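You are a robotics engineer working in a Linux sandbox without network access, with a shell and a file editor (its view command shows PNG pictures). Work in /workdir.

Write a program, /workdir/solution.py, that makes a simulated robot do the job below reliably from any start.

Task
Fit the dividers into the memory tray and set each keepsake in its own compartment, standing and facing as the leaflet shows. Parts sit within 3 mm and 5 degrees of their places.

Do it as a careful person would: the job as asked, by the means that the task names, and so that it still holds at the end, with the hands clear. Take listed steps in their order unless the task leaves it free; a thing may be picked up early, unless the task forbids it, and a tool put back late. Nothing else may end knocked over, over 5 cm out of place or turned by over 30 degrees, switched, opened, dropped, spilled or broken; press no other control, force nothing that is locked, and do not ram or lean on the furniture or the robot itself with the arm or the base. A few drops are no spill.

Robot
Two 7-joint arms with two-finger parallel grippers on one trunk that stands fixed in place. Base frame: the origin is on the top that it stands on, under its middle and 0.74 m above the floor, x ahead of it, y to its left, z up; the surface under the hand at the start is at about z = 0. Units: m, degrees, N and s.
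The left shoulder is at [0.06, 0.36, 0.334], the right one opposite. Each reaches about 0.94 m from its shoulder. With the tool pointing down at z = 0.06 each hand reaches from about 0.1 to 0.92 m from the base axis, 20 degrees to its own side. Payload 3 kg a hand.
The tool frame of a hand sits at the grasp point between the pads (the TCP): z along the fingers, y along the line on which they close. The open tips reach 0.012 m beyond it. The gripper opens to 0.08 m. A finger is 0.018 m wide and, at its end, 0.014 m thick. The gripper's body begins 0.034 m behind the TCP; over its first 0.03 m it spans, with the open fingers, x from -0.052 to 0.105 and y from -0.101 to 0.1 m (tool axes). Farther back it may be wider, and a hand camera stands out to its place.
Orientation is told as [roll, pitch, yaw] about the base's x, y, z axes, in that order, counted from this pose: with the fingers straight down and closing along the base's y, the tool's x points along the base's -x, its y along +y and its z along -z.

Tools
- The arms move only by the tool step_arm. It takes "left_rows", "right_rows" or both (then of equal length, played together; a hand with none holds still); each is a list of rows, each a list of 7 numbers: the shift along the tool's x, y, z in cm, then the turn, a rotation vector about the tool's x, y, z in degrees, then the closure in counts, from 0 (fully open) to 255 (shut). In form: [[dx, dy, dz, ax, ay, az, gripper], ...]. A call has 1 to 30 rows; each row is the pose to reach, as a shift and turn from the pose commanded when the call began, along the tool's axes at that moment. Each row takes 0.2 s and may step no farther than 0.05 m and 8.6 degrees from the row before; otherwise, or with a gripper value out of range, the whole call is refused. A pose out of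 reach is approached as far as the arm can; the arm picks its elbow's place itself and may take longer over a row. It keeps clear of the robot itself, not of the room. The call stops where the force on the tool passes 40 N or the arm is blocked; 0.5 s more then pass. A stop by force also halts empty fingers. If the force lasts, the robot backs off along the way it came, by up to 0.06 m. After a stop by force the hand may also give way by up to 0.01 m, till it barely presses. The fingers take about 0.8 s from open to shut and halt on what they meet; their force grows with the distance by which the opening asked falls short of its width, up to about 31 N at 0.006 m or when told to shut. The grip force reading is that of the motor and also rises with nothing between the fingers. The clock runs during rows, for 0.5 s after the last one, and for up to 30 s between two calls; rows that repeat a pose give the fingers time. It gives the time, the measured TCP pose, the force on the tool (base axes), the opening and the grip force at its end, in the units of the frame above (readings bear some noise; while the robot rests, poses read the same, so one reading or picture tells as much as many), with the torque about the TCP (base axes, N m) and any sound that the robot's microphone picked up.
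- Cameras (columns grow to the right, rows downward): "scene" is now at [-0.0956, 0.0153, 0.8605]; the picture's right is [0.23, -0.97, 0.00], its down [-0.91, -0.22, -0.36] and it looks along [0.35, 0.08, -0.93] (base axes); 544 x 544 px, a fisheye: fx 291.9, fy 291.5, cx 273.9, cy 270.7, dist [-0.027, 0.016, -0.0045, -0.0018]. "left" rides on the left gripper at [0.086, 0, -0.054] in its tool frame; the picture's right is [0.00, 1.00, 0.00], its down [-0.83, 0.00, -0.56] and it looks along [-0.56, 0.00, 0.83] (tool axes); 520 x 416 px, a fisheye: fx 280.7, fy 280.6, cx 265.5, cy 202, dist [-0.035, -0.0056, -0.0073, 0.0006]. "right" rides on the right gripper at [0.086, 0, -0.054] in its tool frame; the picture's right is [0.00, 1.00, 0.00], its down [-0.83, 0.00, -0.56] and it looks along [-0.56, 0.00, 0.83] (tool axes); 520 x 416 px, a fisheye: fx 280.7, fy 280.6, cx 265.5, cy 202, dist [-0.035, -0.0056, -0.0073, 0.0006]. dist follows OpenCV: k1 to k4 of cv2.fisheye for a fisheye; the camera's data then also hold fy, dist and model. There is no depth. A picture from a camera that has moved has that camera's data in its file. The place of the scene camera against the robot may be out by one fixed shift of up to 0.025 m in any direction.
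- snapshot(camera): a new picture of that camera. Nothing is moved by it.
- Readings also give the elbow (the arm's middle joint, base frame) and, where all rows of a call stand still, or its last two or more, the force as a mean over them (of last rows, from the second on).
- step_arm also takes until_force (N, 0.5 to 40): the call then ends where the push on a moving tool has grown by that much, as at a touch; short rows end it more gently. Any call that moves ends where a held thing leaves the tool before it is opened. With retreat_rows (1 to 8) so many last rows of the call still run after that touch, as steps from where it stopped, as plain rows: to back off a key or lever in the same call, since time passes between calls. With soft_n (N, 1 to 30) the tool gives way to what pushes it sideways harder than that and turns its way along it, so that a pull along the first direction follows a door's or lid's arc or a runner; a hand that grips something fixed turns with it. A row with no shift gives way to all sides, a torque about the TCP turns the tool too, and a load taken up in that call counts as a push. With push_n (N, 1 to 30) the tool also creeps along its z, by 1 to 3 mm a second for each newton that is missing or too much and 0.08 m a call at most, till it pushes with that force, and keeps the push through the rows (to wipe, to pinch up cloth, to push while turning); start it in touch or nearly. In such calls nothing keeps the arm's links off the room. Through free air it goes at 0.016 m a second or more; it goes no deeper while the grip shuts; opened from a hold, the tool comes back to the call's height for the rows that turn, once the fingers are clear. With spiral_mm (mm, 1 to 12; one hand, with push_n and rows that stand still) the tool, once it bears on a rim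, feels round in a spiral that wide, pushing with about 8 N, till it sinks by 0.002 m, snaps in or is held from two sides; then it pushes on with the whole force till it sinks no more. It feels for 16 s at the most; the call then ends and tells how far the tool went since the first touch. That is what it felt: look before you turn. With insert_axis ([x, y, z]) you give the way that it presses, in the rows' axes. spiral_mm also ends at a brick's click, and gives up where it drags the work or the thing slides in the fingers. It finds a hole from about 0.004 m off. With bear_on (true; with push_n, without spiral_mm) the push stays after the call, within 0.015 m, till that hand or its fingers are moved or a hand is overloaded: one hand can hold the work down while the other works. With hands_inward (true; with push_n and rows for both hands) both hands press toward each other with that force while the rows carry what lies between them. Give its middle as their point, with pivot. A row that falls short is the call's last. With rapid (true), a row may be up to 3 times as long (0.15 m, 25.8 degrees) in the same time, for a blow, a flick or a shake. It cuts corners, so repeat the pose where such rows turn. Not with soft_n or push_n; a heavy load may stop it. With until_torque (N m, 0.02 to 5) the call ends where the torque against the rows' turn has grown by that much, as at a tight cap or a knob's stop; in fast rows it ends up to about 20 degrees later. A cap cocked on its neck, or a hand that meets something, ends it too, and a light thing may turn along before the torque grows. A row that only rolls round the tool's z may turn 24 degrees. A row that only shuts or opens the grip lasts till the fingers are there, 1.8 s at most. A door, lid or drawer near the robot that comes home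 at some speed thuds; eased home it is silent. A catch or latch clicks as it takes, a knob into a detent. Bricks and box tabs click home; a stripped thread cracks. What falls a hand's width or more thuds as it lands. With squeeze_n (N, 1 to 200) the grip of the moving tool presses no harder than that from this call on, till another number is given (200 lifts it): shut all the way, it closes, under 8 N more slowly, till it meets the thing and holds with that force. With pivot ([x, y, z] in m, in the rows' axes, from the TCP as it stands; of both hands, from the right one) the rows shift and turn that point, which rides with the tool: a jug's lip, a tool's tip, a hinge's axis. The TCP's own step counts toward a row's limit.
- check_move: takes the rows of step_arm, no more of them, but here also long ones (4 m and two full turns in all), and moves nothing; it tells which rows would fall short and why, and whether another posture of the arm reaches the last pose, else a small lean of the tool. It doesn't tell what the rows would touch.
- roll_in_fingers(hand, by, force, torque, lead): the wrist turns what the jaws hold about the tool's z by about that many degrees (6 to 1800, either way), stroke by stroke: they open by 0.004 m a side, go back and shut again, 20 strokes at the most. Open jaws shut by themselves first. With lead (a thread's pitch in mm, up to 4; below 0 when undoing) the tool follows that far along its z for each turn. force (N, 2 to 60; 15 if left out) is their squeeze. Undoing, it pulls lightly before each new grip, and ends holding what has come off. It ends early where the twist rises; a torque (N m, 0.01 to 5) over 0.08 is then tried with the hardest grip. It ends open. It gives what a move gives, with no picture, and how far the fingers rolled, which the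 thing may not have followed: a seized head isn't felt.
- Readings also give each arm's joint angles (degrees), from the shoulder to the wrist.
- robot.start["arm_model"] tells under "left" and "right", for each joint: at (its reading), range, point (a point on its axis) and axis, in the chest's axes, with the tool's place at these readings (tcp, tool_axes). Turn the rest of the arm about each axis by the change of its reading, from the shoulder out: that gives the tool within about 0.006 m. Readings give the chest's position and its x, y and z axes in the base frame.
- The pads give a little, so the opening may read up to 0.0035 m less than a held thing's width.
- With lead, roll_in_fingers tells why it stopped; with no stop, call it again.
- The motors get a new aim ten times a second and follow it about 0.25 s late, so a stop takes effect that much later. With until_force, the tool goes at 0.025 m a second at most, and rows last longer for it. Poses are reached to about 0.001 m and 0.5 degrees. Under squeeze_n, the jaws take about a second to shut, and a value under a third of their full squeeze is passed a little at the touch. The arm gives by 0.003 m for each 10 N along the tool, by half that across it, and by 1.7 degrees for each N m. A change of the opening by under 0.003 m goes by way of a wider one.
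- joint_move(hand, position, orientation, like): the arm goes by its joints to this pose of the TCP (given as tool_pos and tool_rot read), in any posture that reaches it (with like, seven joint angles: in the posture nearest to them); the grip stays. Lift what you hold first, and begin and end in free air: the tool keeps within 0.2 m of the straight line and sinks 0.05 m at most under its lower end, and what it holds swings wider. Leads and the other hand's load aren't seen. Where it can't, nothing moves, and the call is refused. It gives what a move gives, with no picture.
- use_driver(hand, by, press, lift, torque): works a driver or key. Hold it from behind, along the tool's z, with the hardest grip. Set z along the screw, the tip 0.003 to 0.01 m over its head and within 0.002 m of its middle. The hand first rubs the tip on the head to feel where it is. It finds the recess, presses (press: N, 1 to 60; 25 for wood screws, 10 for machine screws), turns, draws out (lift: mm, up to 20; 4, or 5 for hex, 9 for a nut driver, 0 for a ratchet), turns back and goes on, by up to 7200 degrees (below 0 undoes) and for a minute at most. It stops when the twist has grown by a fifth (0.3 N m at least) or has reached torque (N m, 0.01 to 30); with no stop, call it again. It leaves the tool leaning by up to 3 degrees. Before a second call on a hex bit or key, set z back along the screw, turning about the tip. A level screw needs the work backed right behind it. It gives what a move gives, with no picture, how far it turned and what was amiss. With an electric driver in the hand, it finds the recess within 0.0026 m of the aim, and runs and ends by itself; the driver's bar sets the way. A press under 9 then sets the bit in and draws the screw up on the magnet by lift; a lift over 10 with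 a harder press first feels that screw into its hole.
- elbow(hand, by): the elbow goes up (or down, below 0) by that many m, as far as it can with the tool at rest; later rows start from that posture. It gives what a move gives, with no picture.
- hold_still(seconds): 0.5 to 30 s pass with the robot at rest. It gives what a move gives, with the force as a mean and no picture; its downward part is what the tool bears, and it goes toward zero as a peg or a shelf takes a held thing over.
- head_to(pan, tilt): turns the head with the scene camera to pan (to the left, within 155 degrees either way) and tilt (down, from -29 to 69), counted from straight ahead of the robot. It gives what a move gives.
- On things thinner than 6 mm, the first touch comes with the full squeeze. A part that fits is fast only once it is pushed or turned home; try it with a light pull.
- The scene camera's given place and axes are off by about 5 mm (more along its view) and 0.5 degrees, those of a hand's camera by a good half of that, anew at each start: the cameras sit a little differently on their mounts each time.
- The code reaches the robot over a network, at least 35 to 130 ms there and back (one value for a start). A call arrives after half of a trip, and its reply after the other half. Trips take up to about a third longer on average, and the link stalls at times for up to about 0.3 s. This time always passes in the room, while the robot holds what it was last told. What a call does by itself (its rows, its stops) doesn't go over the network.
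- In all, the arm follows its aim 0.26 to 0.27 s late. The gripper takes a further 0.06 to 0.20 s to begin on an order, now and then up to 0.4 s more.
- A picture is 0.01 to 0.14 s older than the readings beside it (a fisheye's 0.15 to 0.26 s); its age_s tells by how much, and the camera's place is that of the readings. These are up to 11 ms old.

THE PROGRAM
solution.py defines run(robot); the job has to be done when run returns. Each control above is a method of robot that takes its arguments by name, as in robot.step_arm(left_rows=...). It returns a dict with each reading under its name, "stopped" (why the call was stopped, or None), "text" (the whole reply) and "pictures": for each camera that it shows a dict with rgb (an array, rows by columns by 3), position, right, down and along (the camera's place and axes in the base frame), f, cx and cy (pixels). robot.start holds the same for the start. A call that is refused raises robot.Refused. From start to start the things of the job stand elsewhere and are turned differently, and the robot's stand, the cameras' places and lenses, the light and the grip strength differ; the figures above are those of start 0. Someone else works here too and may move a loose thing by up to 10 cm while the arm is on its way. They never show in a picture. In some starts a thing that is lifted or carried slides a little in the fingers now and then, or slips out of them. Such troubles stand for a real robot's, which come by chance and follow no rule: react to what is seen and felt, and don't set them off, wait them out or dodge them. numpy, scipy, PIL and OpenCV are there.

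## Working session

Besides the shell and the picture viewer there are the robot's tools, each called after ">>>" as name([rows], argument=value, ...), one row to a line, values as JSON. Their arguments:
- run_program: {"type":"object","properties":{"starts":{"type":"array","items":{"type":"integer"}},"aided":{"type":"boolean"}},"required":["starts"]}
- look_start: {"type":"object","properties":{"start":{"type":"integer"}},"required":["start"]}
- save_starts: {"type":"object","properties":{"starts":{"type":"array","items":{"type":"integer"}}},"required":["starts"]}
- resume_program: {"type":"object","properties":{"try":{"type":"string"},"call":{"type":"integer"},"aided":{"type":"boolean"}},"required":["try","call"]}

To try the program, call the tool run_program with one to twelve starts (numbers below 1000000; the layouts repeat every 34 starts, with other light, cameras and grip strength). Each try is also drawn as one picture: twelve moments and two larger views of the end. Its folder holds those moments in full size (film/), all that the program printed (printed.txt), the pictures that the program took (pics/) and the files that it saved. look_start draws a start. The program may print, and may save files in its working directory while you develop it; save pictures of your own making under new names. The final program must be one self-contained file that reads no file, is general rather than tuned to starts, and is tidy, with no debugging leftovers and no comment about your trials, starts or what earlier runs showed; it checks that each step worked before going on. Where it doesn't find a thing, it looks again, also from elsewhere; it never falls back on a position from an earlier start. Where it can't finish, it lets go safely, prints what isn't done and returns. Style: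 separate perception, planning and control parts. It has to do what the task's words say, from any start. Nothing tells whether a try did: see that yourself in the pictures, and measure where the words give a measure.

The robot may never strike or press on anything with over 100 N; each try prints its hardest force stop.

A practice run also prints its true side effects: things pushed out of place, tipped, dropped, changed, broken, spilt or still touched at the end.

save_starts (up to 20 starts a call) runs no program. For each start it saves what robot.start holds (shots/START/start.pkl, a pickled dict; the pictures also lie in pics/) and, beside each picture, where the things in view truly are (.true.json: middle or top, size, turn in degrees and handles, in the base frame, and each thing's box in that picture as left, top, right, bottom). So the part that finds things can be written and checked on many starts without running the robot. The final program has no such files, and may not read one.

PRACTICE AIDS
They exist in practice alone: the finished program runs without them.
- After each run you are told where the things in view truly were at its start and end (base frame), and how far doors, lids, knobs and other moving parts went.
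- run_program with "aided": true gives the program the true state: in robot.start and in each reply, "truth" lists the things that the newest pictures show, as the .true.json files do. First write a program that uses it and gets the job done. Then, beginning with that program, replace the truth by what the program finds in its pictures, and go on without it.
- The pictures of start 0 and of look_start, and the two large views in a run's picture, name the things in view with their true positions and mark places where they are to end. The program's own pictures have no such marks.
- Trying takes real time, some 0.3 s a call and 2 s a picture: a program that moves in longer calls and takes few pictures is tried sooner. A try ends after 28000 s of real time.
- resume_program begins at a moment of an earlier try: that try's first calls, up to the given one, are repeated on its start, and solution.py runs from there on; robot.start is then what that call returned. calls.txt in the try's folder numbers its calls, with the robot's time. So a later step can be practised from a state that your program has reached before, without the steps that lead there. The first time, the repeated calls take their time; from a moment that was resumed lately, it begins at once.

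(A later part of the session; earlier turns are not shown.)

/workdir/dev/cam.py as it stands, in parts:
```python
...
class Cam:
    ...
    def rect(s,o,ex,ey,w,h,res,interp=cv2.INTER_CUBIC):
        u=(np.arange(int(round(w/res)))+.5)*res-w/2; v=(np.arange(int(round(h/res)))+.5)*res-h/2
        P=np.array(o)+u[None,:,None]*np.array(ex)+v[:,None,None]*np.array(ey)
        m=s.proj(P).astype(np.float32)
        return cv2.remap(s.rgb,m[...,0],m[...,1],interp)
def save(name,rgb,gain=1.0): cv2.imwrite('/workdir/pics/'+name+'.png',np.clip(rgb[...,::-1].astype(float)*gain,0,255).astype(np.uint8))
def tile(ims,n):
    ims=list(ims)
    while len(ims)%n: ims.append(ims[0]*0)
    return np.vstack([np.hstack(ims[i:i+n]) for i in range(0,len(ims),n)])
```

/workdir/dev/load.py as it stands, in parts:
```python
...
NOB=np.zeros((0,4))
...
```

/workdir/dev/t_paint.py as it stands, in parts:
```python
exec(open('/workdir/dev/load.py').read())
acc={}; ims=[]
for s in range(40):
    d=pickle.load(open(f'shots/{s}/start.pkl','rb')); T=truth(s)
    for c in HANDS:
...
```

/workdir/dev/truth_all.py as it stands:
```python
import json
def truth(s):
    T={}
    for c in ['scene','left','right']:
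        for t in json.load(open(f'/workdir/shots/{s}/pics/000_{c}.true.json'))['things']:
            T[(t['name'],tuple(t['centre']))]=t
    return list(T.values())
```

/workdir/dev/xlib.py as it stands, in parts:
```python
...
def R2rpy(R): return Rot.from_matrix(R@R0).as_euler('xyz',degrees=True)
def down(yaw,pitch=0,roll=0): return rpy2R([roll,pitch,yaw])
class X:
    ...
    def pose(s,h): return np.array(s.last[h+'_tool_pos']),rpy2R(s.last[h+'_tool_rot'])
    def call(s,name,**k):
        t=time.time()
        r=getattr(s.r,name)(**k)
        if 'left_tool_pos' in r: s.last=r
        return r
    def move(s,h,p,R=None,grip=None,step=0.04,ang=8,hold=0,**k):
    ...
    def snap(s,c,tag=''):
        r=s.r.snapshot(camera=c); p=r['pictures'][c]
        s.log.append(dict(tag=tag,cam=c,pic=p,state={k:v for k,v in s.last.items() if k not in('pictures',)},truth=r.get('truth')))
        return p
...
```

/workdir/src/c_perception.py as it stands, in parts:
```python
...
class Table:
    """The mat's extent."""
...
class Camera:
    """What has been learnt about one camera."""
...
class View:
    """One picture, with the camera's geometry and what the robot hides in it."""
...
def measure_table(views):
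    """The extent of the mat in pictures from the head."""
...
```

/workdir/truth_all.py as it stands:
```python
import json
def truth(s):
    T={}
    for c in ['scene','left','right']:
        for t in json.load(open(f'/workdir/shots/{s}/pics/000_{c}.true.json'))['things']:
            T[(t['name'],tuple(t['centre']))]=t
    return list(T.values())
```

```bash
cd /workdir; cat src/b_kit.py
```

```text
# ======================================================================================
# The kit
# ======================================================================================

# Colours of upward faces as a camera without a colour cast sees them beside the mat.
PAINTS = {
    "mat": (61, 80, 101), "walnut": (98, 66, 48), "lining": (180, 165, 132), "slot": (34, 23, 17),
    "pink": (180, 115, 135), "card": (72, 105, 160), "beech": (175, 142, 100), "oak": (112, 78, 50),
    "paper": (165, 160, 155), "white": (200, 197, 190), "navy": (40, 75, 150), "sky": (105, 145, 185),
    "sea": (65, 135, 140), "sand": (190, 165, 130), "orange": (190, 100, 50), "dusk": (85, 60, 80),
    "glow": (205, 125, 70), "yellow": (200, 165, 40), "red": (175, 40, 38), "teal": (35, 110, 105),
    "green": (65, 125, 55), "purple": (62, 28, 90), "brass": (150, 115, 35), "needle": (30, 32, 45),
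    "glass": (170, 145, 105), "cork": (140, 95, 60), "hidden": (0, 0, 0),
}
PAINT_NAMES = list(PAINTS)
MAT, HIDDEN = PAINT_NAMES.index("mat"), PAINT_NAMES.index("hidden")

PITCH = 62          # from one compartment to the next, mm
FLOOR, RIM = 10, 34  # heights of the tray's floor and of its rim and fitted dividers, mm
SLOT_WIDTH, SLOT_DEPTH = 4.8, 4.6
GROOVES = (-84, -42, 0, 42, 84)   # across the holder, mm
GROOVE_FLOOR = 6


def print_on(paint, outline, height, layer=1):
    """A flat print on a top face."""
    return paint, prism(outline, height - 0.5, height + 0.03 * layer)


def rectangle(x, y):
    return list(product(x, y))


def tray_solid(slots):
    half, deep = SLOT_WIDTH / 2, SLOT_DEPTH
    pieces = [("lining", box((-122, 122), (-91, 91), (0, FLOOR))),
              print_on("pink", rectangle((-58, -4), (35, 89)), FLOOR),
              print_on("card", rectangle((66, 120), (-89, -35)), FLOOR)]
    for s in (-1, 1):
        pieces += [("walnut", box((-135, 135), (91 * s, 104 * s), (0, RIM))),
                   ("walnut", box((122 * s, 135 * s), (-91, 91), (0, RIM)))]
        if slots:
            pieces += [("slot", box((x - half, x + half), (90.97 * s, (91 + deep) * s), (FLOOR, RIM + 0.03)))
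                       for x in (-PITCH, 0, PITCH)]
            pieces += [("slot", box((121.97 * s, (122 + deep) * s), (y - half, y + half), (FLOOR, RIM + 0.03)))
                       for y in (-PITCH / 2, PITCH / 2)]
    return Solid(*pieces, spacing=3)


def divider_solid(length, notches, whole, notched):
    """A strip that is whole over one range of heights and notched over the other."""
    ends = [-length / 2, *(x + side for x in notches for side in (-2.4, 2.4)), length / 2]
    teeth = [("beech", box(ends[i:i + 2], (-2, 2), notched)) for i in range(0, len(ends), 2)]
    return Solid(("beech", box((-length / 2, length / 2), (-2, 2), whole)), *teeth, spacing=2)


def holder_solid():
    ridges = [("oak", box((-60, 60), (y + 2.5 * s, y + 9 * s), (GROOVE_FLOOR, 15)))
              for y in GROOVES for s in (-1, 1)]
    return Solid(("oak", box((-60, 60), (-100, 100), (0, GROOVE_FLOOR))), *ridges, spacing=4)


def photo_solid(frame_paint, x, y, bands):
    """A framed photo of half sizes x and y; bands are (paint, lower edge, upper edge)."""
    return Solid((frame_paint, box((-x, x), (-y, y), (0, 16.5))),
                 print_on("white", rectangle((2 - x, x - 2), (2 - y, y - 2)), 16.5),
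                 *(print_on(paint, rectangle((4.5 - x, x - 4.5), edges), 16.5, 2) for paint, *edges in bands))


def pointed(paint, angles, tip, root, spread, bottom, top):
    """Kites from the middle outward, such as the points of a star."""
    def at(radius, angle):
        return radius * np.cos(np.radians(angle)), radius * np.sin(np.radians(angle))
    return [(paint, prism([(0, 0), at(root, a - spread), at(tip, a), at(root, a + spread)], bottom, top))
            for a in angles]


HALF_HEART = [(0, -15.5), (4.5, -10.3), (13.5, -2.5), (17.3, 2.5), (19, 8), (17.8, 13), (14.3, 16.3),
              (9, 17.4), (4, 15.5), (0, 10)]

TRAY = tray_solid(slots=True)
HOLDER = holder_solid()
LEAFLET = Solid(("paper", np.vstack([box((-210, 210), (-96, 96), (0,)), box((-210, 210), (38, 42), (265,))])),
                spacing=10)
LONG_DIVIDER = divider_solid(252, (-PITCH, 0, PITCH), whole=(0, 12), notched=(12, 24))
SHORT_DIVIDER = divider_solid(190, (-PITCH / 2, PITCH / 2), whole=(12, 24), notched=(0, 12))
BEACH_PHOTO = photo_solid("navy", 22, 17, [("sand", -12.5, -7), ("sea", -7, 2), ("sky", 2, 12.5)])
SUNSET_PHOTO = photo_solid("orange", 17, 22, [("dusk", -17.5, -3), ("glow", -3, 9), ("dusk", 9, 17.5)])
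STAR = Solid(*pointed("yellow", range(90, 450, 72), 20, 10.8, 36, 0, 16))
HEART = Solid(*(("red", prism([(s * x, y) for x, y in HALF_HEART], 0, 16)) for s in (-1, 1)))
COMPASS = Solid(("brass", lathe((18, 0), (18, 14.5), (16.7, 16))), print_on("white", circle(15.2), 16),
                *pointed("needle", range(0, 360, 90), 14.3, 3.3, 45, 15.5, 16.06))
BOAT = Solid(("teal", prism([(-21, 0), (21, 0), *rectangle((-10, 10), (-11, 11))], 0, 13)),
             ("white", box((-8, 8), (-6, 6), (13, 22))), ("teal", lathe((3, 22), (3, 30), sides=10)))
HUT = Solid(("green", np.vstack([box((-15, 15), (-13.8, 13.8), (0, 22)), box((0,), (-13.8, 13.8), (33,))])),
            ("white", box((-5, 5), (-14, 14), (0, 18))))
PAIL = Solid(("purple", lathe((12.3, 0), (16.5, 27))))
BOTTLE = Solid(("glass", lathe((12.3, 0), (12.3, 23.5), (6.8, 30.5))),
               ("glass", lathe((6.6, 30.5), (6.6, 35.5), sides=16)),
               ("cork", lathe((5.5, 35.5), (5.8, 41), sides=16)))
LIGHTHOUSE = Solid(("white", lathe((13, 0), (12.3, 7), sides=16)), ("red", lathe((12.3, 7), (11.4, 15), sides=16)),
                   ("white", lathe((11.4, 15), (9.7, 31), sides=16)), ("white", lathe((11, 31), (11, 33), sides=16)),
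                   ("red", lathe((5.5, 33), (5.5, 40), sides=12)), ("red", lathe((7.5, 40), (0.2, 46), sides=12)))
```

```bash
cd /workdir; cat src/c_perception.py
```

```text
# ======================================================================================
# Perception
# ======================================================================================

CAMERA_PLACE = np.array([0.086, 0.0, -0.054])   # of a hand camera, in the tool frame
COLOURS = np.array(list(PAINTS.values()), np.float32)
MISFIT = 5.0   # the cost of a colour that a paint does not explain at all

# Spreads (shift in m, turn in rad) that a fit allows about the axes of a frame.
SLIDE_ON_TABLE = np.array([0.02, 0.02, 0, 0, 0, 0.3])
SLIDE_IN_FINGERS = np.array([0.005, 0.001, 0.004, 0.01, 0.15, 0.06])
MOUNT_SPREAD = np.array([0.003, 0.003, 0.004, 0.006, 0.006, 0.006])

# What each open finger hides, for the finger on either side.
FINGER_OUTLINES = {
    side: Solid(("hidden", box((-10, 10), (-1.5 * side, 15.5 * side), (-14, 13))),
                ("hidden", np.vstack([box((-11, 11), (4 * side, 16 * side), (-8,)),
                                      box((-13, 13), (8 * side, 34 * side), (-26, -40))])), spacing=20)
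    for side in (-1, 1)}


@dataclass
class Table:
    """The mat's extent."""
    low: np.ndarray = field(default_factory=lambda: np.array([-0.1, -1.0]))
    high: np.ndarray = field(default_factory=lambda: np.array([1.0, 1.0]))

    def holds(self, points, margin=0.0):
        flat = np.asarray(points)[..., :2]
        return np.all((flat > self.low + margin) & (flat < self.high - margin), axis=-1)


@dataclass
class Camera:
    """What has been learnt about one camera."""
    mount_error: np.ndarray = field(default_factory=lambda: np.eye(4))
    shift: np.ndarray = field(default_factory=lambda: np.zeros(3))
    tint: np.ndarray = field(default_factory=lambda: np.ones(3))
    calibrated: bool = False


class View:
    """One picture, with the camera's geometry and what the robot hides in it."""

    def __init__(self, picture, camera, table, balls, tool=None, opening=0.0):
        self.rgb = picture["rgb"].astype(np.float32)
        self.camera, self.table, self.balls, self.tool = camera, table, balls, tool
        self.focal = np.array([picture["f"], picture["fy"]])
        self.middle = np.array([picture["cx"], picture["cy"]])
        self.distortion = np.array(picture["dist"])
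        axes = np.column_stack([picture[name] for name in ("right", "down", "along")])
        place = picture["position"] if tool is None else apply(tool, CAMERA_PLACE)
        self.given = pose(place, Rotation.from_matrix(axes).as_matrix())
        self.fingers = [] if tool is None else [
            (outline, tool @ pose((0, side * opening / 2, 0))) for side, outline in FINGER_OUTLINES.items()]
        self._balance_colours()

    @property
    def frame(self):
        return pose(self.camera.shift) @ self.given @ self.camera.mount_error

    @property
    def origin(self):
        return self.frame[:3, 3]

    def _balance_colours(self):
        pixels = self.grid(8)
        colours = self.colours(pixels)
        mat = (self.usable(pixels) & self.table.holds(self.ground(pixels)) & (colours[:, 2] < 245)
               & (colours[:, 2] > 1.25 * colours[:, 0]) & (colours[:, 1] > 1.1 * colours[:, 0]))
        if mat.sum() > 150:
            self.camera.tint = np.median(colours[mat], axis=0) / COLOURS[MAT]
        self.paints = COLOURS * self.camera.tint.astype(np.float32)

    def _stretch(self, angle):
        return 1 + np.polyval([*self.distortion[::-1], 0], angle ** 2)

    def grid(self, stride):
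        rows, columns = np.mgrid[0:self.rgb.shape[0]:stride, 0:self.rgb.shape[1]:stride]
        return np.column_stack([columns.ravel(), rows.ravel()]).astype(float)

    def project(self, points, frame=None):
        local = apply(inverse(self.frame if frame is None else frame), points)
        across = np.hypot(local[..., 0], local[..., 1]) + 1e-12
        angle = np.minimum(np.arctan2(across, local[..., 2]), 1.3)
        return local[..., :2] * (angle * self._stretch(angle) / across)[..., None] * self.focal + self.middle

    def rays(self, pixels):
        flat = (pixels - self.middle) / self.focal
        angle = radius = np.minimum(np.linalg.norm(flat, axis=-1, keepdims=True), 1.2)
        for _ in range(5):
            angle = radius / self._stretch(angle)
        return np.concatenate([unit(flat) * np.sin(angle), np.cos(angle)], axis=-1) @ self.frame[:3, :3].T

    def ground(self, pixels, height=0.0):
        """Where the pixels' rays come down to a height."""
        rays = self.rays(pixels)
        return self.origin + rays * (height - self.origin[2]) / np.minimum(rays[..., 2:], -1e-3)

    def usable(self, pixels):
        """Which pixels lie in the picture and are not hidden by the robot's body."""
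        size = np.array(self.rgb.shape[1::-1])
        good = np.all((pixels > 2) & (pixels < size - 3), axis=-1)
        good &= np.linalg.norm((pixels - self.middle) / self.focal, axis=-1) < 0.93
        rays = self.rays(pixels)
        if self.tool is not None:
            local = rays @ self.tool[:3, :3]
            good &= np.degrees(np.arctan2(-local[:, 0], local[:, 2])) < 70
        offsets = self.balls[:, :3] - self.origin
        along = rays @ offsets.T
        inside = (offsets ** 2).sum(axis=1) - along ** 2 < self.balls[:, 3] ** 2
        return good & ~np.any(inside & (along > 0), axis=1)

    def colours(self, pixels):
        places = np.moveaxis(pixels, -1, 0)[::-1]
        return np.stack([ndimage.map_coordinates(self.rgb[..., k], places, order=1, mode="nearest")
                         for k in range(3)], axis=-1)

    def trace(self, pixels, scene):
        """Distance, paint and normal of what the pixels should show of (solid, pose) pairs."""
        rays, ground = self.rays(pixels), self.ground(pixels)
        depth = np.linalg.norm(ground - self.origin, axis=1)
        paint = np.where(self.table.holds(ground), MAT, HIDDEN)
        normal = np.tile([0.0, 0.0, 1.0], (len(rays), 1))
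        for solid, frame in [*scene, *self.fingers]:
            distance, face = solid.cast(apply(inverse(frame), self.origin), rays @ frame[:3, :3])
            nearer = distance < depth
            depth[nearer], paint[nearer] = distance[nearer], solid.paints[face[nearer]]
            normal[nearer] = solid.planes[face[nearer], :3] @ frame[:3, :3].T
        return depth, paint, normal

    def paint_costs(self, colours, paints=slice(None)):
        """How badly each paint, lit more or less, explains each colour."""
        paints = self.paints[paints]
        weight = np.where(colours < 250, 1.0, 0.02)
        light = ((weight * colours) @ paints.T + 1) / (weight @ (paints ** 2).T + 1)
        expected = np.minimum(light[..., None] * paints, 255)
        spread = 3 + 0.05 * np.linalg.norm(colours, axis=-1, keepdims=True)
        hue = np.linalg.norm(colours[:, None] - expected, axis=-1) / spread
        return np.minimum((hue ** 2 + (np.log(light / 0.9) / 0.6) ** 2) / 2, MISFIT)


class Patch:
    """The part of a view round a point, as evidence for each paint against the known scene."""

    def __init__(self, view, centre, radius, reach, scene):
        self.view, self.step = view, radius / 18
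        steepness = max(-unit(centre - view.origin)[2], 0.45)
        self.margin = int(np.ceil(reach / self.step))
        half = int(np.ceil(radius / steepness / self.step)) + self.margin
        self.size = 2 * half + 1
        ticks = np.arange(-half, half + 1) * self.step
        points = centre + np.stack(np.meshgrid(ticks, ticks, [0.0], indexing="ij"), axis=-1).reshape(-1, 3)
        pixels = view.project(points)
        self.rays = unit(points - view.origin)
        self.depth, behind, _ = view.trace(pixels, scene)
        costs = view.paint_costs(view.colours(pixels))
        costs[:, HIDDEN] = MISFIT / 2
        self.evidence = (costs[np.arange(len(costs)), behind][:, None] - costs).astype(np.float32)
        self.usable = view.usable(pixels)
        self.evidence[~self.usable] = 0

    def render(self, solid, frame):
        """The paint that the solid would show in each cell; -1 where it doesn't show."""
        distance, face = solid.cast(apply(inverse(frame), self.view.origin), self.rays @ frame[:3, :3])
        return np.where(distance < self.depth + 1e-5, solid.paints[face], -1), np.isfinite(distance)

    def judge(self, solid, frame):
        paint, outline = self.render(solid, frame)
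        cells = np.flatnonzero((paint >= 0) & self.usable)
        total = float(self.evidence[cells, paint[cells]].sum())
        return Sighting(frame, total * self.step ** 2, total / max(len(cells), 1),
                        len(cells) / max(outline.sum(), 1))

    def slide(self, solid, frame):
        """The best sighting of the solid when it is shifted over the table."""
        shape, inner = (self.size, self.size), slice(self.margin, self.size - self.margin)
        paint = self.render(solid, frame)[0].reshape(shape)[inner, inner]
        scores = np.zeros((2 * self.margin + 1,) * 2, np.float32)
        for index in np.unique(paint[paint >= 0]):
            scores += cv2.matchTemplate(self.evidence[:, index].reshape(shape),
                                        (paint == index).astype(np.float32), cv2.TM_CCORR)
        cell = np.array(np.unravel_index(scores.argmax(), scores.shape)) - self.margin
        return scores.max(), pose((*cell * self.step, 0)) @ frame


@dataclass
class Sighting:
    pose: np.ndarray
    evidence: float      # summed over the area
    clarity: float       # evidence for each cell, up to MISFIT
    visible: float       # the share of the thing that is in sight
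    edge_share: float = 0.0   # the share of its edges that lie where they should


def find_edges(view, solid, frame, scene, reach):
    """Looks across each visible edge of the solid for the step in colour that it should make.

    Gives points of the solid, the pixels found for them, the edges' normals in the picture, and
    how many were looked for.
    """
    points = apply(frame, solid.edge_points)
    pixels = view.project(points)
    along = unit(view.project(points + 1e-4 * solid.edge_tangents @ frame[:3, :3].T) - pixels)
    across = along[:, ::-1] * [1, -1]
    kept = np.flatnonzero(view.usable(pixels))
    probes = pixels[kept] + np.array([-1.0, 0.0, 1.0])[:, None, None] * across[kept]
    depth, paint, normal = view.trace(probes.reshape(-1, 2), [(solid, frame), *scene])
    depth, paint, upward = depth.reshape(3, -1), paint.reshape(3, -1), normal[:, 2].reshape(3, -1)
    looks = view.paints[paint] * (0.6 + 0.4 * upward[..., None])
    contrast = looks[2] - looks[0]
    gap = depth - np.linalg.norm(points[kept] - view.origin, axis=1)
    shows = ((gap[1] > -0.5 * MM) & (np.abs(gap).min(axis=0) < 2 * MM) & np.all(paint != HIDDEN, axis=0)
             & (np.linalg.norm(contrast, axis=1) > 25 * view.camera.tint[1]))
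    kept, contrast = kept[shows], contrast[shows]
    contrast = unit(contrast - 0.5 * contrast.mean(axis=1, keepdims=True))

    offsets = np.arange(-np.ceil(reach) - 1, np.ceil(reach) + 1.1, 0.5)
    lines = pixels[kept, None] + offsets[:, None] * across[kept, None]
    profile = np.mean([view.colours(lines + side * along[kept, None]) for side in (-1, 0, 1)], axis=0)
    steps, offsets = profile[:, 2:] - profile[:, :-2], offsets[1:-1]
    response = np.einsum("nsc,nc->ns", steps, contrast)
    rows = np.arange(len(kept))
    best = (response * np.exp(-0.5 * (offsets / reach) ** 2))[:, 1:-1].argmax(axis=1) + 1
    before, peak, after = (np.sum(steps[rows, best + k] * unit(steps[rows, best]), axis=1) for k in (-1, 0, 1))
    fine = np.clip((before - after) / (2 * np.minimum(before - 2 * peak + after, -1e-6)), -1, 1)
    found = pixels[kept] + (offsets[best] + fine / 2)[:, None] * across[kept]
    strong = response[rows, best] > 3
    return solid.edge_points[kept[strong]], found[strong], across[kept[strong]], len(kept)


def fit_edges(views, solid, frame, scene, spread=SLIDE_ON_TABLE, axes=np.eye(4),
              reaches=(6, 4, 2.5, 2), calibrate=False):
    """Moves the solid, by about the spread along the axes, till its edges lie on the views'.

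    With calibrate, the camera's mount is fitted too. Gives the pose and the share of edges that fit.
    """
    camera = views[0].camera
    pivot = pose(apply(frame, solid.centre), axes[:3, :3])
    spreads = np.concatenate([spread, MOUNT_SPREAD * calibrate])
    free = np.flatnonzero(spreads)

    def unpack(values):
        full = np.zeros(12)
        full[free] = values * spreads[free]
        mount = twist(full[6:]) if calibrate else camera.mount_error
        return pivot @ twist(full[:6]) @ inverse(pivot) @ frame, mount

    def residuals(values, matches):
        placed, mount = unpack(values)
        misses = [np.sum((view.project(apply(placed, points), pose(camera.shift) @ view.given @ mount)
                          - found) * across, axis=1)
                  for view, (points, found, across, _) in zip(views, matches)]
        return np.concatenate([*misses, values])

    values = np.zeros(len(free))
    for reach in reaches:
        placed, camera.mount_error = unpack(values)
        matches = [find_edges(view, solid, placed, scene, reach) for view in views]
        result = least_squares(residuals, values, args=(matches,), loss="cauchy",
                               f_scale=reach / 4, max_nfev=15)
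        values = result.x
    placed, camera.mount_error = unpack(values)
    sought = sum(count for *_, count in matches)
    return placed, np.sum(np.abs(result.fun[:-len(free)]) < 1) / max(sought, 1)


def search(view, solid, frames, scene, reach):
    """The best sighting of the solid near any of these poses, which lie at one place."""
    patch = Patch(view, apply(frames[0], solid.centre), solid.radius, reach, scene)
    _, frame = max((patch.slide(solid, frame) for frame in frames), key=lambda found: found[0])
    return patch.judge(solid, frame)


def sharpen(view, solid, sighting, scene, **freedom):
    """Refines a sighting by its edges."""
    pixel = np.linalg.norm(sighting.pose[:3, 3] - view.origin) / view.focal[0]
    first = np.clip(solid.radius / 12 / pixel, 2.5, 9)
    frame, share = fit_edges([view], solid, sighting.pose, scene,
                             reaches=(first, max(first / 2, 2), 2, 2), **freedom)
    sharp = Patch(view, apply(frame, solid.centre), solid.radius, 0, scene).judge(solid, frame)
    sharp.edge_share = share
    return sharp


@dataclass
class Blob:
    centre: np.ndarray
    area: float
    costs: np.ndarray   # of each paint for each of its pixels


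def find_blobs(view, scene, height=0.012):
    """Spots on the table that are neither mat nor explained by the scene."""
    stride = 1 if view.tool is None else 2
    pixels = view.grid(stride)
    shape = view.rgb[::stride, ::stride].shape[:2]
    colours, ground = view.rgb[::stride, ::stride].reshape(-1, 3), view.ground(pixels, height)
    odd = view.table.holds(ground) & (-view.rays(pixels)[:, 2] > 0.45)
    odd[odd] = view.paint_costs(colours[odd], [MAT])[:, 0] > 0.7 * MISFIT
    odd[odd] = view.usable(pixels[odd])
    known = np.zeros_like(odd)
    known[odd] = view.trace(pixels[odd], scene)[1] != MAT
    odd = odd.reshape(shape) & ~ndimage.binary_dilation(known.reshape(shape), iterations=2)
    labels, count = ndimage.label(ndimage.binary_closing(odd, np.ones((3, 3))))
    blobs = []
    for label in 1 + np.flatnonzero(np.bincount(labels.ravel(), minlength=count + 1)[1:] >= 12):
        members = np.flatnonzero(labels.ravel() == label)
        centre = ground[members].mean(axis=0)
        area = len(members) * (stride * np.linalg.norm(centre - view.origin) / view.focal[0]) ** 2
        if area > 1.2e-4:
            sample = members[::1 + len(members) // 400]
            blobs.append(Blob(centre, area, view.paint_costs(colours[sample])))
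    return blobs


def measure_table(views):
    """The extent of the mat in pictures from the head."""
    points = []
    for view in views:
        pixels = view.grid(1)
        costs = view.paint_costs(view.rgb.reshape(-1, 3), [MAT])[:, 0]
        mat = ndimage.binary_opening((costs < 2).reshape(view.rgb.shape[:2]), iterations=2)
        labels, _ = ndimage.label(mat)
        largest = np.bincount(labels.ravel(), weights=mat.ravel()).argmax()
        points.append(view.ground(pixels[labels.ravel() == largest])[:, :2])
    low, high = np.percentile(np.vstack(points), [0.05, 99.95], axis=0)
    return Table(low, high)
```

```bash
cd /workdir; cat dev/load.py; cat dev/xlib.py; cat dev/kin0.py; cat dev/t_tray.py
```

```text
import pickle,sys,time,glob,os,json
sys.path.insert(0,'/workdir/dev')
for f in sorted(glob.glob('/workdir/src/*.py')): exec(compile(open(f).read(),f,'exec'))
from cam import save,tile
from truth_all import truth
np.set_printoptions(suppress=True,linewidth=160,precision=4)
SH={'memory tray':TRAY,'long divider':LONG_DIVIDER,'short divider':SHORT_DIVIDER,'beach photo block':BEACH_PHOTO,'yellow star':STAR,'toy lighthouse':LIGHTHOUSE,'toy boat':BOAT,'brass compass':COMPASS,'toy beach hut':HUT,'sand bottle':BOTTLE,'sunset photo block':SUNSET_PHOTO,'toy pail':PAIL,'heart keepsake':HEART,'tray leaflet':LEAFLET,'divider holder':HOLDER}
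SYM={'yellow star':72,'toy lighthouse':1,'toy boat':180,'brass compass':90,'toy beach hut':180,'sand bottle':1,'toy pail':1,'long divider':180,'short divider':180,'divider holder':180}
def tpose(t): return flat_pose(*t['centre'][:2],t['yaw'],t['foot_top_z'][0])
def toolof(st,h): return pose(st[h+'_tool_pos'],Rotation.from_euler('xyz',st[h+'_tool_rot'],degrees=True).as_matrix()@np.diag([-1.,1,-1]))
NOB=np.zeros((0,4))
def overlay(v,items,crop=None,zoom=3,gain=1.3,scene=()):
    im=np.clip(v.rgb*gain,0,255).astype(np.uint8)
    o=np.zeros(2)
    if crop is not None:
        c,r=crop; c=v.project(np.array(c)).round().astype(int); o=c-r
        im=cv2.copyMakeBorder(im,400,400,400,400,0)[max(0,o[1]+400):o[1]+400+2*r,max(0,o[0]+400):o[0]+400+2*r]
        if im.shape[:2]!=(2*r,2*r): im=np.zeros((2*r,2*r,3),np.uint8)
    im=cv2.resize(im,None,fx=zoom,fy=zoom,interpolation=cv2.INTER_CUBIC)
    for k,(s,f) in enumerate(items):
        P,F,A,n=find_edges(v,s,f,list(scene),2)
        for p in v.project(apply(f,P)): cv2.circle(im,tuple((((p-o+.5)*zoom-.5)*16).astype(int)),11,[(0,255,0),(255,0,255)][k%2],-1,cv2.LINE_AA,4)
    return im
import numpy as np, cv2, pickle, time, os
from scipy.spatial.transform import Rotation as Rot
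R0=np.diag([-1.,1,-1])
def rpy2R(rpy): return Rot.from_euler('xyz',rpy,degrees=True).as_matrix()@R0
def R2rpy(R): return Rot.from_matrix(R@R0).as_euler('xyz',degrees=True)
def down(yaw,pitch=0,roll=0): return rpy2R([roll,pitch,yaw])
class X:
    def __init__(s,robot):
        s.r=robot; s.last=robot.start; s.grip={'left':0,'right':0}; s.n=0; s.log=[]
    def pose(s,h): return np.array(s.last[h+'_tool_pos']),rpy2R(s.last[h+'_tool_rot'])
    def call(s,name,**k):
        t=time.time()
        r=getattr(s.r,name)(**k)
        if 'left_tool_pos' in r: s.last=r
        return r
    def move(s,h,p,R=None,grip=None,step=0.04,ang=8,hold=0,**k):
        p0,Ra=s.pose(h)
        if R is None: R=Ra
        if grip is not None: s.grip[h]=grip
        d=Ra.T@(np.array(p)-p0); rv=Rot.from_matrix(Ra.T@R).as_rotvec(degrees=True)
        n=int(max(1,np.ceil(np.linalg.norm(d)/step),np.ceil(np.linalg.norm(rv)/ang)))
        m=min(n,30-hold)
        rows=[[*(d*100*i/n),*(rv*i/n),s.grip[h]] for i in range(1,m+1)]
        rows+= [rows[-1]]*hold
        r=s.call('step_arm',**{h+'_rows':[[float(x) for x in q] for q in rows]},**k)
        if r['stopped']: print('STOP',r['stopped'])
        elif m<n: return s.move(h,p,R,grip,step,ang,hold,**k)
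        return r
    def snap(s,c,tag=''):
        r=s.r.snapshot(camera=c); p=r['pictures'][c]
        s.log.append(dict(tag=tag,cam=c,pic=p,state={k:v for k,v in s.last.items() if k not in('pictures',)},truth=r.get('truth')))
        return p
    def save(s): pickle.dump(s.log,open('log.pkl','wb'))
import numpy as np
def _rot(axis,a):
    c,s=np.cos(a),np.sin(a); R=np.zeros(np.shape(a)+(3,3)); i,j=(axis+1)%3,(axis+2)%3
    R[...,axis,axis]=1; R[...,i,i]=c; R[...,j,j]=c; R[...,i,j]=-s; R[...,j,i]=s
    return R
def fk(h,q):
    q=np.radians(q); m=np.diag([1,1. if h=='right' else -1,1])
    R3=_rot(2,q[0])@_rot(1,q[1])@_rot(2,q[2]); E=R3@[0.0825,0,0.316]
    R4=R3@_rot(1,q[3]); W=E+R4@[-0.0825,0,0.384]
    R6=R4@_rot(2,q[4])@_rot(1,q[5]); p=W+R6@[-0.088,0,0.207]
    return m@(p+[0.06,-0.36,0.334]), m@R6@_rot(2,q[6])@m
import pickle,sys,time
for f in ('src/a_base.py','dev/paint0.py','dev/percep0.py'): exec(open(f).read())
L=pickle.load(open('runs/006_start0/log.pkl','rb'))
def traygeo(g):
    ix,iy,fl,top,card=g
    return Solid(('walnut',box((-135,135),(iy,104),(0,top))),('walnut',box((-135,135),(-104,-iy),(0,top))),('walnut',box((ix,135),(-104,104),(0,top))),('walnut',box((-135,-ix),(-104,104),(0,top))),
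      ('lining',box((-ix,ix),(-iy,iy),(1,fl))),('pink',box((-31-card,-31+card),(62-card,62+card),(fl-.1,fl+.05))),('card',box((93-card,93+card),(-62-card,-62+card),(fl-.1,fl+.05))),spacing=4)
g=[122,91,10,34,27.5]
S=traygeo(g)
for h in HANDS:
    V=[View(l['pic'],tool_pose(l['state'],h),0.08) for l in L if l['cam']==h]
    x=np.zeros(9); T0=flat_pose(0.322,0.126,-90)
    for reach in (9,6,4,2.5,2):
        T=T0@flat_pose(x[0],x[1],np.degrees(x[2]))
        for v in V: v.frame=v.given@twist(x[3:])
        M=[match_edges(v,S,T,[],reach) for v in V]
        def res(x):
            T=T0@flat_pose(x[0],x[1],np.degrees(x[2]))
            return np.concatenate([((v.project(apply(T,S.edge_points[m[0]]),v.given@twist(x[3:]))-m[1])*m[2]).sum(1) for v,m in zip(V,M)]+[x[3:]*np.array([100]*3+[2000]*3)])
        r=least_squares(res,x,loss='soft_l1',f_scale=0.3,x_scale=[1e-3,1e-3,5e-3]+[1e-3]*3+[5e-3]*3); x=r.x
    print(h,(x*1000).round(2),len(r.fun),np.median(abs(r.fun)))
    # free geometry: triangulate each distinct edge line
    T=T0@flat_pose(x[0],x[1],np.degrees(x[2]))
    key=[tuple(np.where(abs(t)>.5,999,p*1000).round(1)) for p,t in zip(S.edge_points,S.edge_tangents)]
    keys=sorted({key[i] for m in M for i in m[0] if key[i][2]!=999})
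    for kk in keys:
        def res2(d):
            out=[]
            for v,m in zip(V,M):
                sel=np.array([key[i]==kk for i in m[0]])
                out.append(((v.project(apply(T,S.edge_points[m[0][sel]]+np.array([d[0],d[0],d[1]])*1e-3))-m[1][sel])*m[2][sel]).sum(1))
            return np.concatenate(out)
        r2=least_squares(res2,[0,0],loss='soft_l1',f_scale=.2)
        if len(r2.fun)>20: print('  ',[float(a) for a in kk],len(r2.fun),r2.x.round(2),np.median(abs(r2.fun)).round(2))
    ims=[]
    for v,m in zip(V,M):
        im=cv2.resize(np.clip(v.rgb*1.3,0,255).astype(np.uint8),None,fx=2,fy=2,interpolation=cv2.INTER_CUBIC)
        for p in v.project(apply(T,S.edge_points[m[0]])): cv2.circle(im,tuple(((p*2+.5)*16).astype(int)),16,(0,255,0),-1,cv2.LINE_AA,4)
        ims.append(im)
    if h=='left': cv2.imwrite('pics/m.png',np.hstack([ims[0],ims[3]])[...,::-1])
```

View /workdir/start0/pics/000_scene.png

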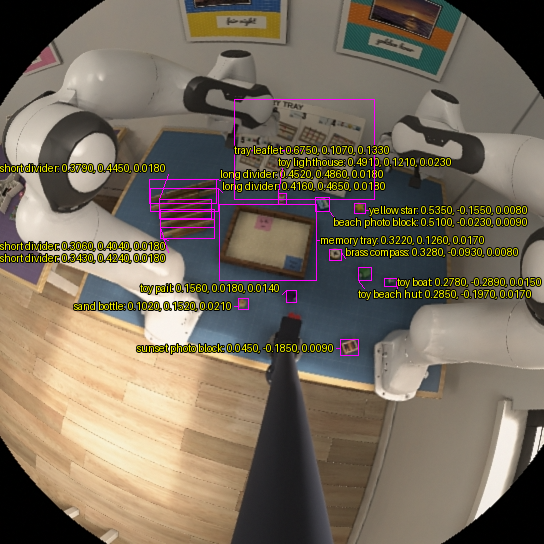

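```bash
cd /workdir; cat dev/truth_all.py; cat dev/cam.py | head -40; cat shots/0/pics/*scene*.true.json | head -c 2500; ls shots/0 shots/0/pics; ls pics | head -80; cat dev/x5.py
```

```text
import json
def truth(s):
    T={}
    for c in ['scene','left','right']:
        for t in json.load(open(f'/workdir/shots/{s}/pics/000_{c}.true.json'))['things']:
            T[(t['name'],tuple(t['centre']))]=t
    return list(T.values())
import numpy as np, cv2, pickle
class Cam:
    def __init__(s,p):
        s.p=np.array(p['position'],float); R=np.array([p['right'],p['down'],p['along']],float).T
        u,_,v=np.linalg.svd(R); s.R=u@v
        s.f=np.array([p['f'],p['fy']]); s.c=np.array([p['cx'],p['cy']]); s.k=np.array(p['dist']); s.rgb=p['rgb']
    def proj(s,P):
        q=(np.asarray(P)-s.p)@s.R; r=np.hypot(q[...,0],q[...,1])+1e-12; t=np.arctan2(r,q[...,2]); t2=t*t
        td=t*(1+t2*(s.k[0]+t2*(s.k[1]+t2*(s.k[2]+t2*s.k[3]))))
        return q[...,:2]*(td/r)[...,None]*s.f+s.c
    def ray(s,uv):
        m=(np.asarray(uv,float)-s.c)/s.f; td=np.linalg.norm(m,axis=-1)+1e-12; t=td.copy()
        for _ in range(8):
            t2=t*t; t=td/(1+t2*(s.k[0]+t2*(s.k[1]+t2*(s.k[2]+t2*s.k[3]))))
        q=np.concatenate([m*(np.sin(t)/td)[...,None],np.cos(t)[...,None]],-1)
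        return q@s.R.T
    def hit(s,uv,z):
        d=s.ray(uv); return s.p+d*((z-s.p[2])/d[...,2])[...,None]
    def rect(s,o,ex,ey,w,h,res,interp=cv2.INTER_CUBIC):
        u=(np.arange(int(round(w/res)))+.5)*res-w/2; v=(np.arange(int(round(h/res)))+.5)*res-h/2
        P=np.array(o)+u[None,:,None]*np.array(ex)+v[:,None,None]*np.array(ey)
        m=s.proj(P).astype(np.float32)
        return cv2.remap(s.rgb,m[...,0],m[...,1],interp)
def save(name,rgb,gain=1.0): cv2.imwrite('/workdir/pics/'+name+'.png',np.clip(rgb[...,::-1].astype(float)*gain,0,255).astype(np.uint8))
def tile(ims,n):
    ims=list(ims)
    while len(ims)%n: ims.append(ims[0]*0)
    return np.vstack([np.hstack(ims[i:i+n]) for i in range(0,len(ims),n)])
{"time_s": 0.0, "things": [{"name": "memory tray", "centre": [0.322, 0.126, 0.017], "size": [0.27, 0.208, 0.034], "yaw": -90.0, "tilt": 0, "foot_top_z": [0.0, 0.034], "box": [219, 204, 316, 280]}, {"name": "long divider", "centre": [0.416, 0.465, 0.018], "size": [0.252, 0.004, 0.024], "yaw": -61.0, "tilt": 0, "foot_top_z": [0.006, 0.03], "box": [150, 188, 218, 211]}, {"name": "long divider", "centre": [0.452, 0.486, 0.018], "size": [0.252, 0.004, 0.024], "yaw": -61.0, "tilt": 0, "foot_top_z": [0.006, 0.03], "box": [149, 179, 216, 203]}, {"name": "short divider", "centre": [0.306, 0.404, 0.018], "size": [0.19, 0.004, 0.024], "yaw": -61.0, "tilt": 0, "foot_top_z": [0.006, 0.03], "box": [160, 219, 214, 238]}, {"name": "short divider", "centre": [0.343, 0.424, 0.018], "size": [0.19, 0.004, 0.024], "yaw": -61.0, "tilt": 0, "foot_top_z": [0.006, 0.03], "box": [160, 209, 214, 227]}, {"name": "short divider", "centre": [0.379, 0.445, 0.018], "size": [0.19, 0.004, 0.024], "yaw": -61.0, "tilt": 0, "foot_top_z": [0.006, 0.03], "box": [159, 199, 211, 218]}, {"name": "beach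 photo block", "centre": [0.51, -0.023, 0.009], "size": [0.044, 0.034, 0.017], "yaw": 32.0, "tilt": 0, "foot_top_z": [0.0, 0.017], "box": [315, 197, 329, 211]}, {"name": "yellow star", "centre": [0.535, -0.155, 0.008], "size": [0.038, 0.036, 0.016], "yaw": -66.0, "tilt": 0, "foot_top_z": [0.0, 0.016], "box": [354, 203, 365, 213]}, {"name": "toy lighthouse", "centre": [0.491, 0.121, 0.023], "size": [0.026, 0.026, 0.046], "yaw": 137.0, "tilt": 0, "foot_top_z": [0.0, 0.046], "box": [278, 193, 286, 204]}, {"name": "toy boat", "centre": [0.278, -0.289, 0.015], "size": [0.042, 0.022, 0.03], "yaw": 113.0, "tilt": 0, "foot_top_z": [0.0, 0.03], "box": [384, 278, 396, 286]}, {"name": "brass compass", "centre": [0.328, -0.093, 0.008], "size": [0.036, 0.036, 0.016], "yaw": -16.0, "tilt": 0, "foot_top_z": [0.0, 0.016], "box": [329, 249, 341, 260]}, {"name": "toy beach hut", "centre": [0.285, -0.197, 0.017], "size": [0.03, 0.028, 0.033], "yaw": -138.0, "tilt": 0, "foot_top_z": [0.0, 0.033], "box": [358, 267, 371, 280]}, {"name": "sand bottle", "centre": [0.102, 0.152, 0.021], "size": [0.025, 0.025, 0.041], "yaw": -15.0, "tilt": 0, "foot_top_z": [0.0, 0.041], "box": [238, 298, 248, 309]}, {"name": "sunset photo block", "centre": [0.045, -0.185, 0.009], "size": [0.034, 0.044, 0.017], "yaw": -150.0, "tilt": 0, "foot_top_z": [0.0, 0.017], "box": [340, 339, 358, 355]}, {"name": "toy pail", "centre": [0.156, 0.018, 0.01shots/0:
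pics
start.pkl

shots/0/pics:
000_left.json
000_left.png
000_left.true.json
000_right.json
000_right.png
000_right.true.json
000_scene.json
000_scene.png
000_scene.true.json
m.png
m2.png
def run(robot):
    x=X(robot)
    def jm(h,p,R):
        return x.call('joint_move',hand=h,position=list(map(float,p)),orientation=list(map(float,R2rpy(R))))
    def look(h,c,yaw,pitch=-25,zc=0.085):
        R=down(yaw)@Rot.from_euler('y',pitch,degrees=True).as_matrix()
        along=R@np.array([-0.56,0,0.83]); cam=np.array(c)-along*(zc-c[2])/abs(along[2])
        tcp=cam-R@np.array([0.086,0,-0.054])
        try:
            jm(h,tcp+[0,0,0.06],R); r=x.move(h,tcp,R,hold=1); x.snap(h); print(tcp.round(3),r[h+'_tool_pos']); x.move(h,tcp+[0,0,0.06],R)
        except robot.Refused as e: print('refused',e)
    x.call('joint_move',hand='right',position=list(map(float,fk('right',[0,-30,0,90,0,120,0])[0])),orientation=[0,0,0],like=[0,-30,0,90,0,120,0])
    look('left',[.491,.121,.02],0)
    look('left',[.285,-.197,.015],-48)
    look('left',[.285,-.197,.015],-138)
    look('left',[.278,-.289,.015],-157)
    look('left',[.278,-.289,.015],-67)
    look('left',[.156,.018,.015],-130)
    x.move('left',[0.4,0.2,0.2],down(-60))
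    x.call('joint_move',hand='left',position=list(map(float,fk('left',[0,-30,0,90,0,120,0])[0])),orientation=[0,0,0],like=[0,-30,0,90,0,120,0])
    look('right',[.102,.152,.02],130)
    x.save()
```

```bash
cd /workdir; python - <<'E'
import re
s=open('src/b_kit.py').read()
a=s.index('PAINTS = {'); b=s.index('PAINT_NAMES =')
s=s[:a]+'''PAINTS = {
    "mat": (61, 80, 101), "walnut": (90, 68, 51), "lining": (184, 172, 150), "slot": (45, 34, 24),
    "pink": (174, 128, 143), "card": (70, 92, 124), "beech": (152, 128, 100), "oak": (100, 76, 55),
    "paper": (165, 160, 155), "white": (180, 176, 168), "navy": (42, 62, 108), "sky": (105, 134, 161),
    "sea": (67, 109, 117), "sand": (156, 136, 111), "orange": (148, 88, 56), "dusk": (70, 55, 66),
    "glow": (144, 98, 70), "yellow": (177, 148, 47), "red": (145, 48, 51), "teal": (40, 88, 90),
    "green": (62, 108, 62), "purple": (46, 30, 70), "brass": (106, 93, 56), "needle": (42, 44, 48),
    "glass": (134, 117, 90), "cork": (108, 82, 58), "hidden": (0, 0, 0),
}
'''+s[b:]
open('src/b_kit.py','w').write(s)
E
cat > dev/t_wall.py <<'E'
exec(open('/workdir/dev/load.py').read())
from cam import Cam
ims=[]
for s in (0,3,7,12):
    st=pickle.load(open(f'shots/{s}/start.pkl','rb'))
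    p=st['pictures']['scene']; v=View(p,Camera(),Table(),NOB); T=measure_table([v]); print(s,T.low,T.high,p['position'])
    c=Cam(p)
    im=c.rect([0.1,0,-0.74],[0,-1,0],[-1,0,0],2.8,2.0,0.005).copy()
    for y in np.arange(-1.2,1.3,0.2):
        u=int((1.4-y)/0.005); cv2.line(im,(u,390),(u,400),(255,0,0),1); cv2.putText(im,f'{y:.1f}',(u-14,385),0,0.35,(255,0,0))
    u=int((1.4-T.low[1])/0.005); cv2.line(im,(u,0),(u,400),(0,255,0),1)
    ims.append(im)
save('m',tile(ims,2),1.2)
E
python dev/t_wall.py
```

```text
0 [-0.6642 -0.5123] [0.79   0.7555] [-0.0956  0.0153  0.8605]
3 [-0.6654 -0.5649] [0.7964 0.6976] [-0.0938 -0.0012  0.8606]
7 [-0.4439 -0.4652] [0.8031 0.8068] [-0.0881  0.0418  0.8738]
12 [-0.6568 -0.4255] [0.7836 0.8328] [-0.0942  0.0085  0.8606]
```

View /workdir/pics/m.png

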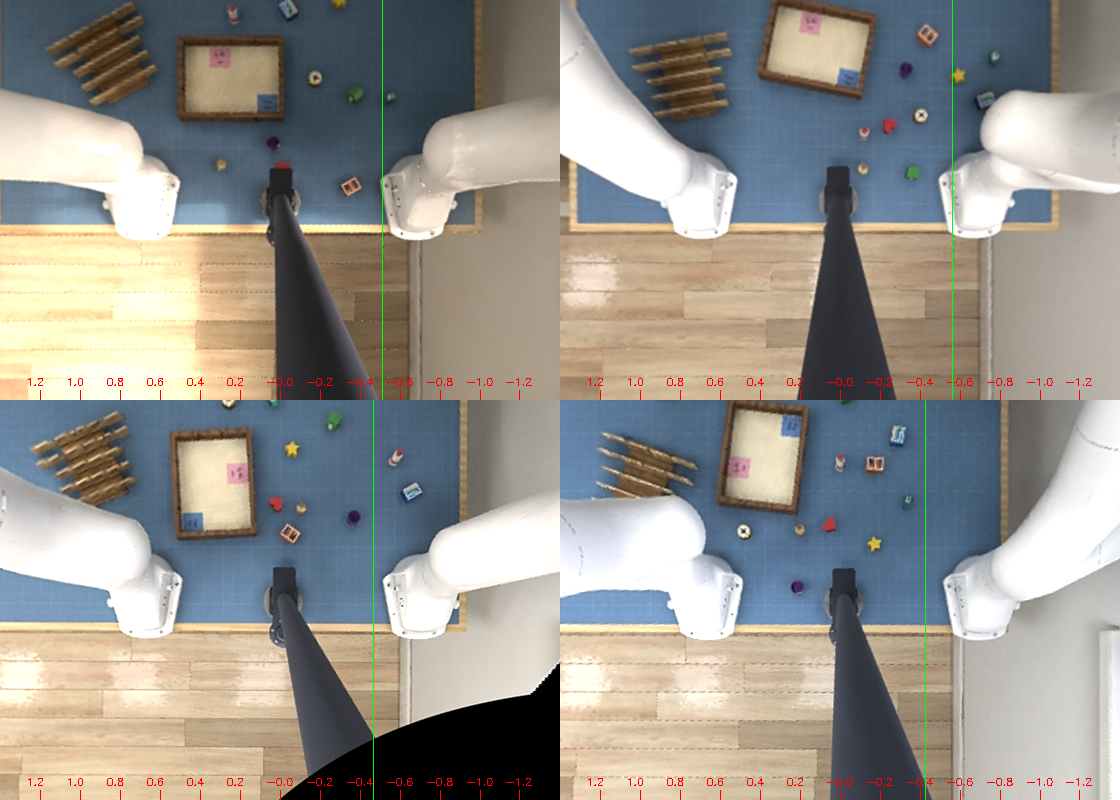

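```bash
cd /workdir; cat > dev/x6.py <<'E'
def run(robot):
    x=X(robot)
    def jm(h,p,R):
        return x.call('joint_move',hand=h,position=list(map(float,p)),orientation=list(map(float,R2rpy(R))))
    # left hand hangs at P, right camera looks at it horizontally
    P=np.array([0.42,0.08,0.30])
    jm('left',P,down(90))
    Rr=down(90)@Rot.from_euler('y',-45,degrees=True).as_matrix()
    along=Rr@np.array([-0.56,0,0.83]); print(along)
    cam=P+[0,0,0.02]-along*0.25
    jm('right',cam-Rr@np.array([0.086,0,-0.054]),Rr)
    for yaw,g in ((90,128),(45,128),(0,128),(-60,128)):
        x.move('left',P,down(yaw),grip=g,hold=3); x.snap('right')
    x.move('left',P,down(-90),grip=128,hold=3)
    x.move('right',x.pose('right')[0]+along*0.06,hold=2); x.snap('right')
    x.save()
E
cat dev/xlib.py dev/kin0.py dev/x6.py > solution.py
```

```text
(no output)
```

>>> run_program(starts=[0])

```text
start 0: the program ran to its end; ended at 19 s after 13 calls; force stops 0; side effects: none; picture: runs/008_start0/film.png
truly, at the start (base frame, m): memory tray middle [0.322, 0.126, 0.017], turned -90.0 degrees; long divider middle [0.416, 0.465, 0.018], turned -61.0 degrees; long divider middle [0.452, 0.486, 0.018], turned -61.0 degrees; short divider middle [0.306, 0.404, 0.018], turned -61.0 degrees; short divider middle [0.343, 0.424, 0.018], turned -61.0 degrees; short divider middle [0.379, 0.445, 0.018], turned -61.0 degrees; beach photo block middle [0.51, -0.023, 0.009], turned 32.0 degrees; yellow star middle [0.535, -0.155, 0.008], turned -66.0 degrees; toy lighthouse middle [0.491, 0.121, 0.023], turned 137.0 degrees; toy boat middle [0.278, -0.289, 0.015], turned 113.0 degrees; brass compass middle [0.328, -0.093, 0.008], turned -16.0 degrees;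 toy beach hut middle [0.285, -0.197, 0.017], turned -138.0 degrees; sand bottle middle [0.102, 0.152, 0.021], turned -15.0 degrees; sunset photo block middle [0.045, -0.185, 0.009], turned -150.0 degrees; toy pail middle [0.156, 0.018, 0.014], turned -79.0 degrees; tray leaflet middle [0.675, 0.107, 0.133], turned -94.0 degrees
truly, at the end (base frame, m): memory tray middle [0.322, 0.126, 0.017], turned -90.0 degrees; long divider middle [0.416, 0.465, 0.018], turned -61.0 degrees; long divider middle [0.452, 0.486, 0.018], turned -61.0 degrees; short divider middle [0.306, 0.404, 0.018], turned -61.0 degrees; short divider middle [0.343, 0.424, 0.018], turned -61.0 degrees; short divider middle [0.379, 0.445, 0.018], turned -61.0 degrees; beach photo block middle [0.51, -0.023, 0.009], turned 32.0 degrees; yellow star middle [0.535, -0.155, 0.008], turned -66.0 degrees; toy lighthouse middle [0.491, 0.121, 0.023], turned 137.0 degrees; toy boat middle [0.278, -0.289, 0.015], turned 113.0 degrees; brass compass middle [0.328, -0.093, 0.008], turned -16.0 degrees; heart keepsake middle [0.09, -0.006, 0.008], turned -97.0 degrees; toy beach hut middle [0.285, -0.197, 0.017], turned -138.0 degrees; sand bottle middle [0.102, 0.152, 0.021], turned -15.0 degrees; sunset photo block middle [0.045, -0.185, 0.009], turned -150.0 degrees; toy pail middle [0.156, 0.018, 0.014], turned -79.0 degrees
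[ 2.18242852e-16  9.82878426e-01 -1.90918831e-01]
```

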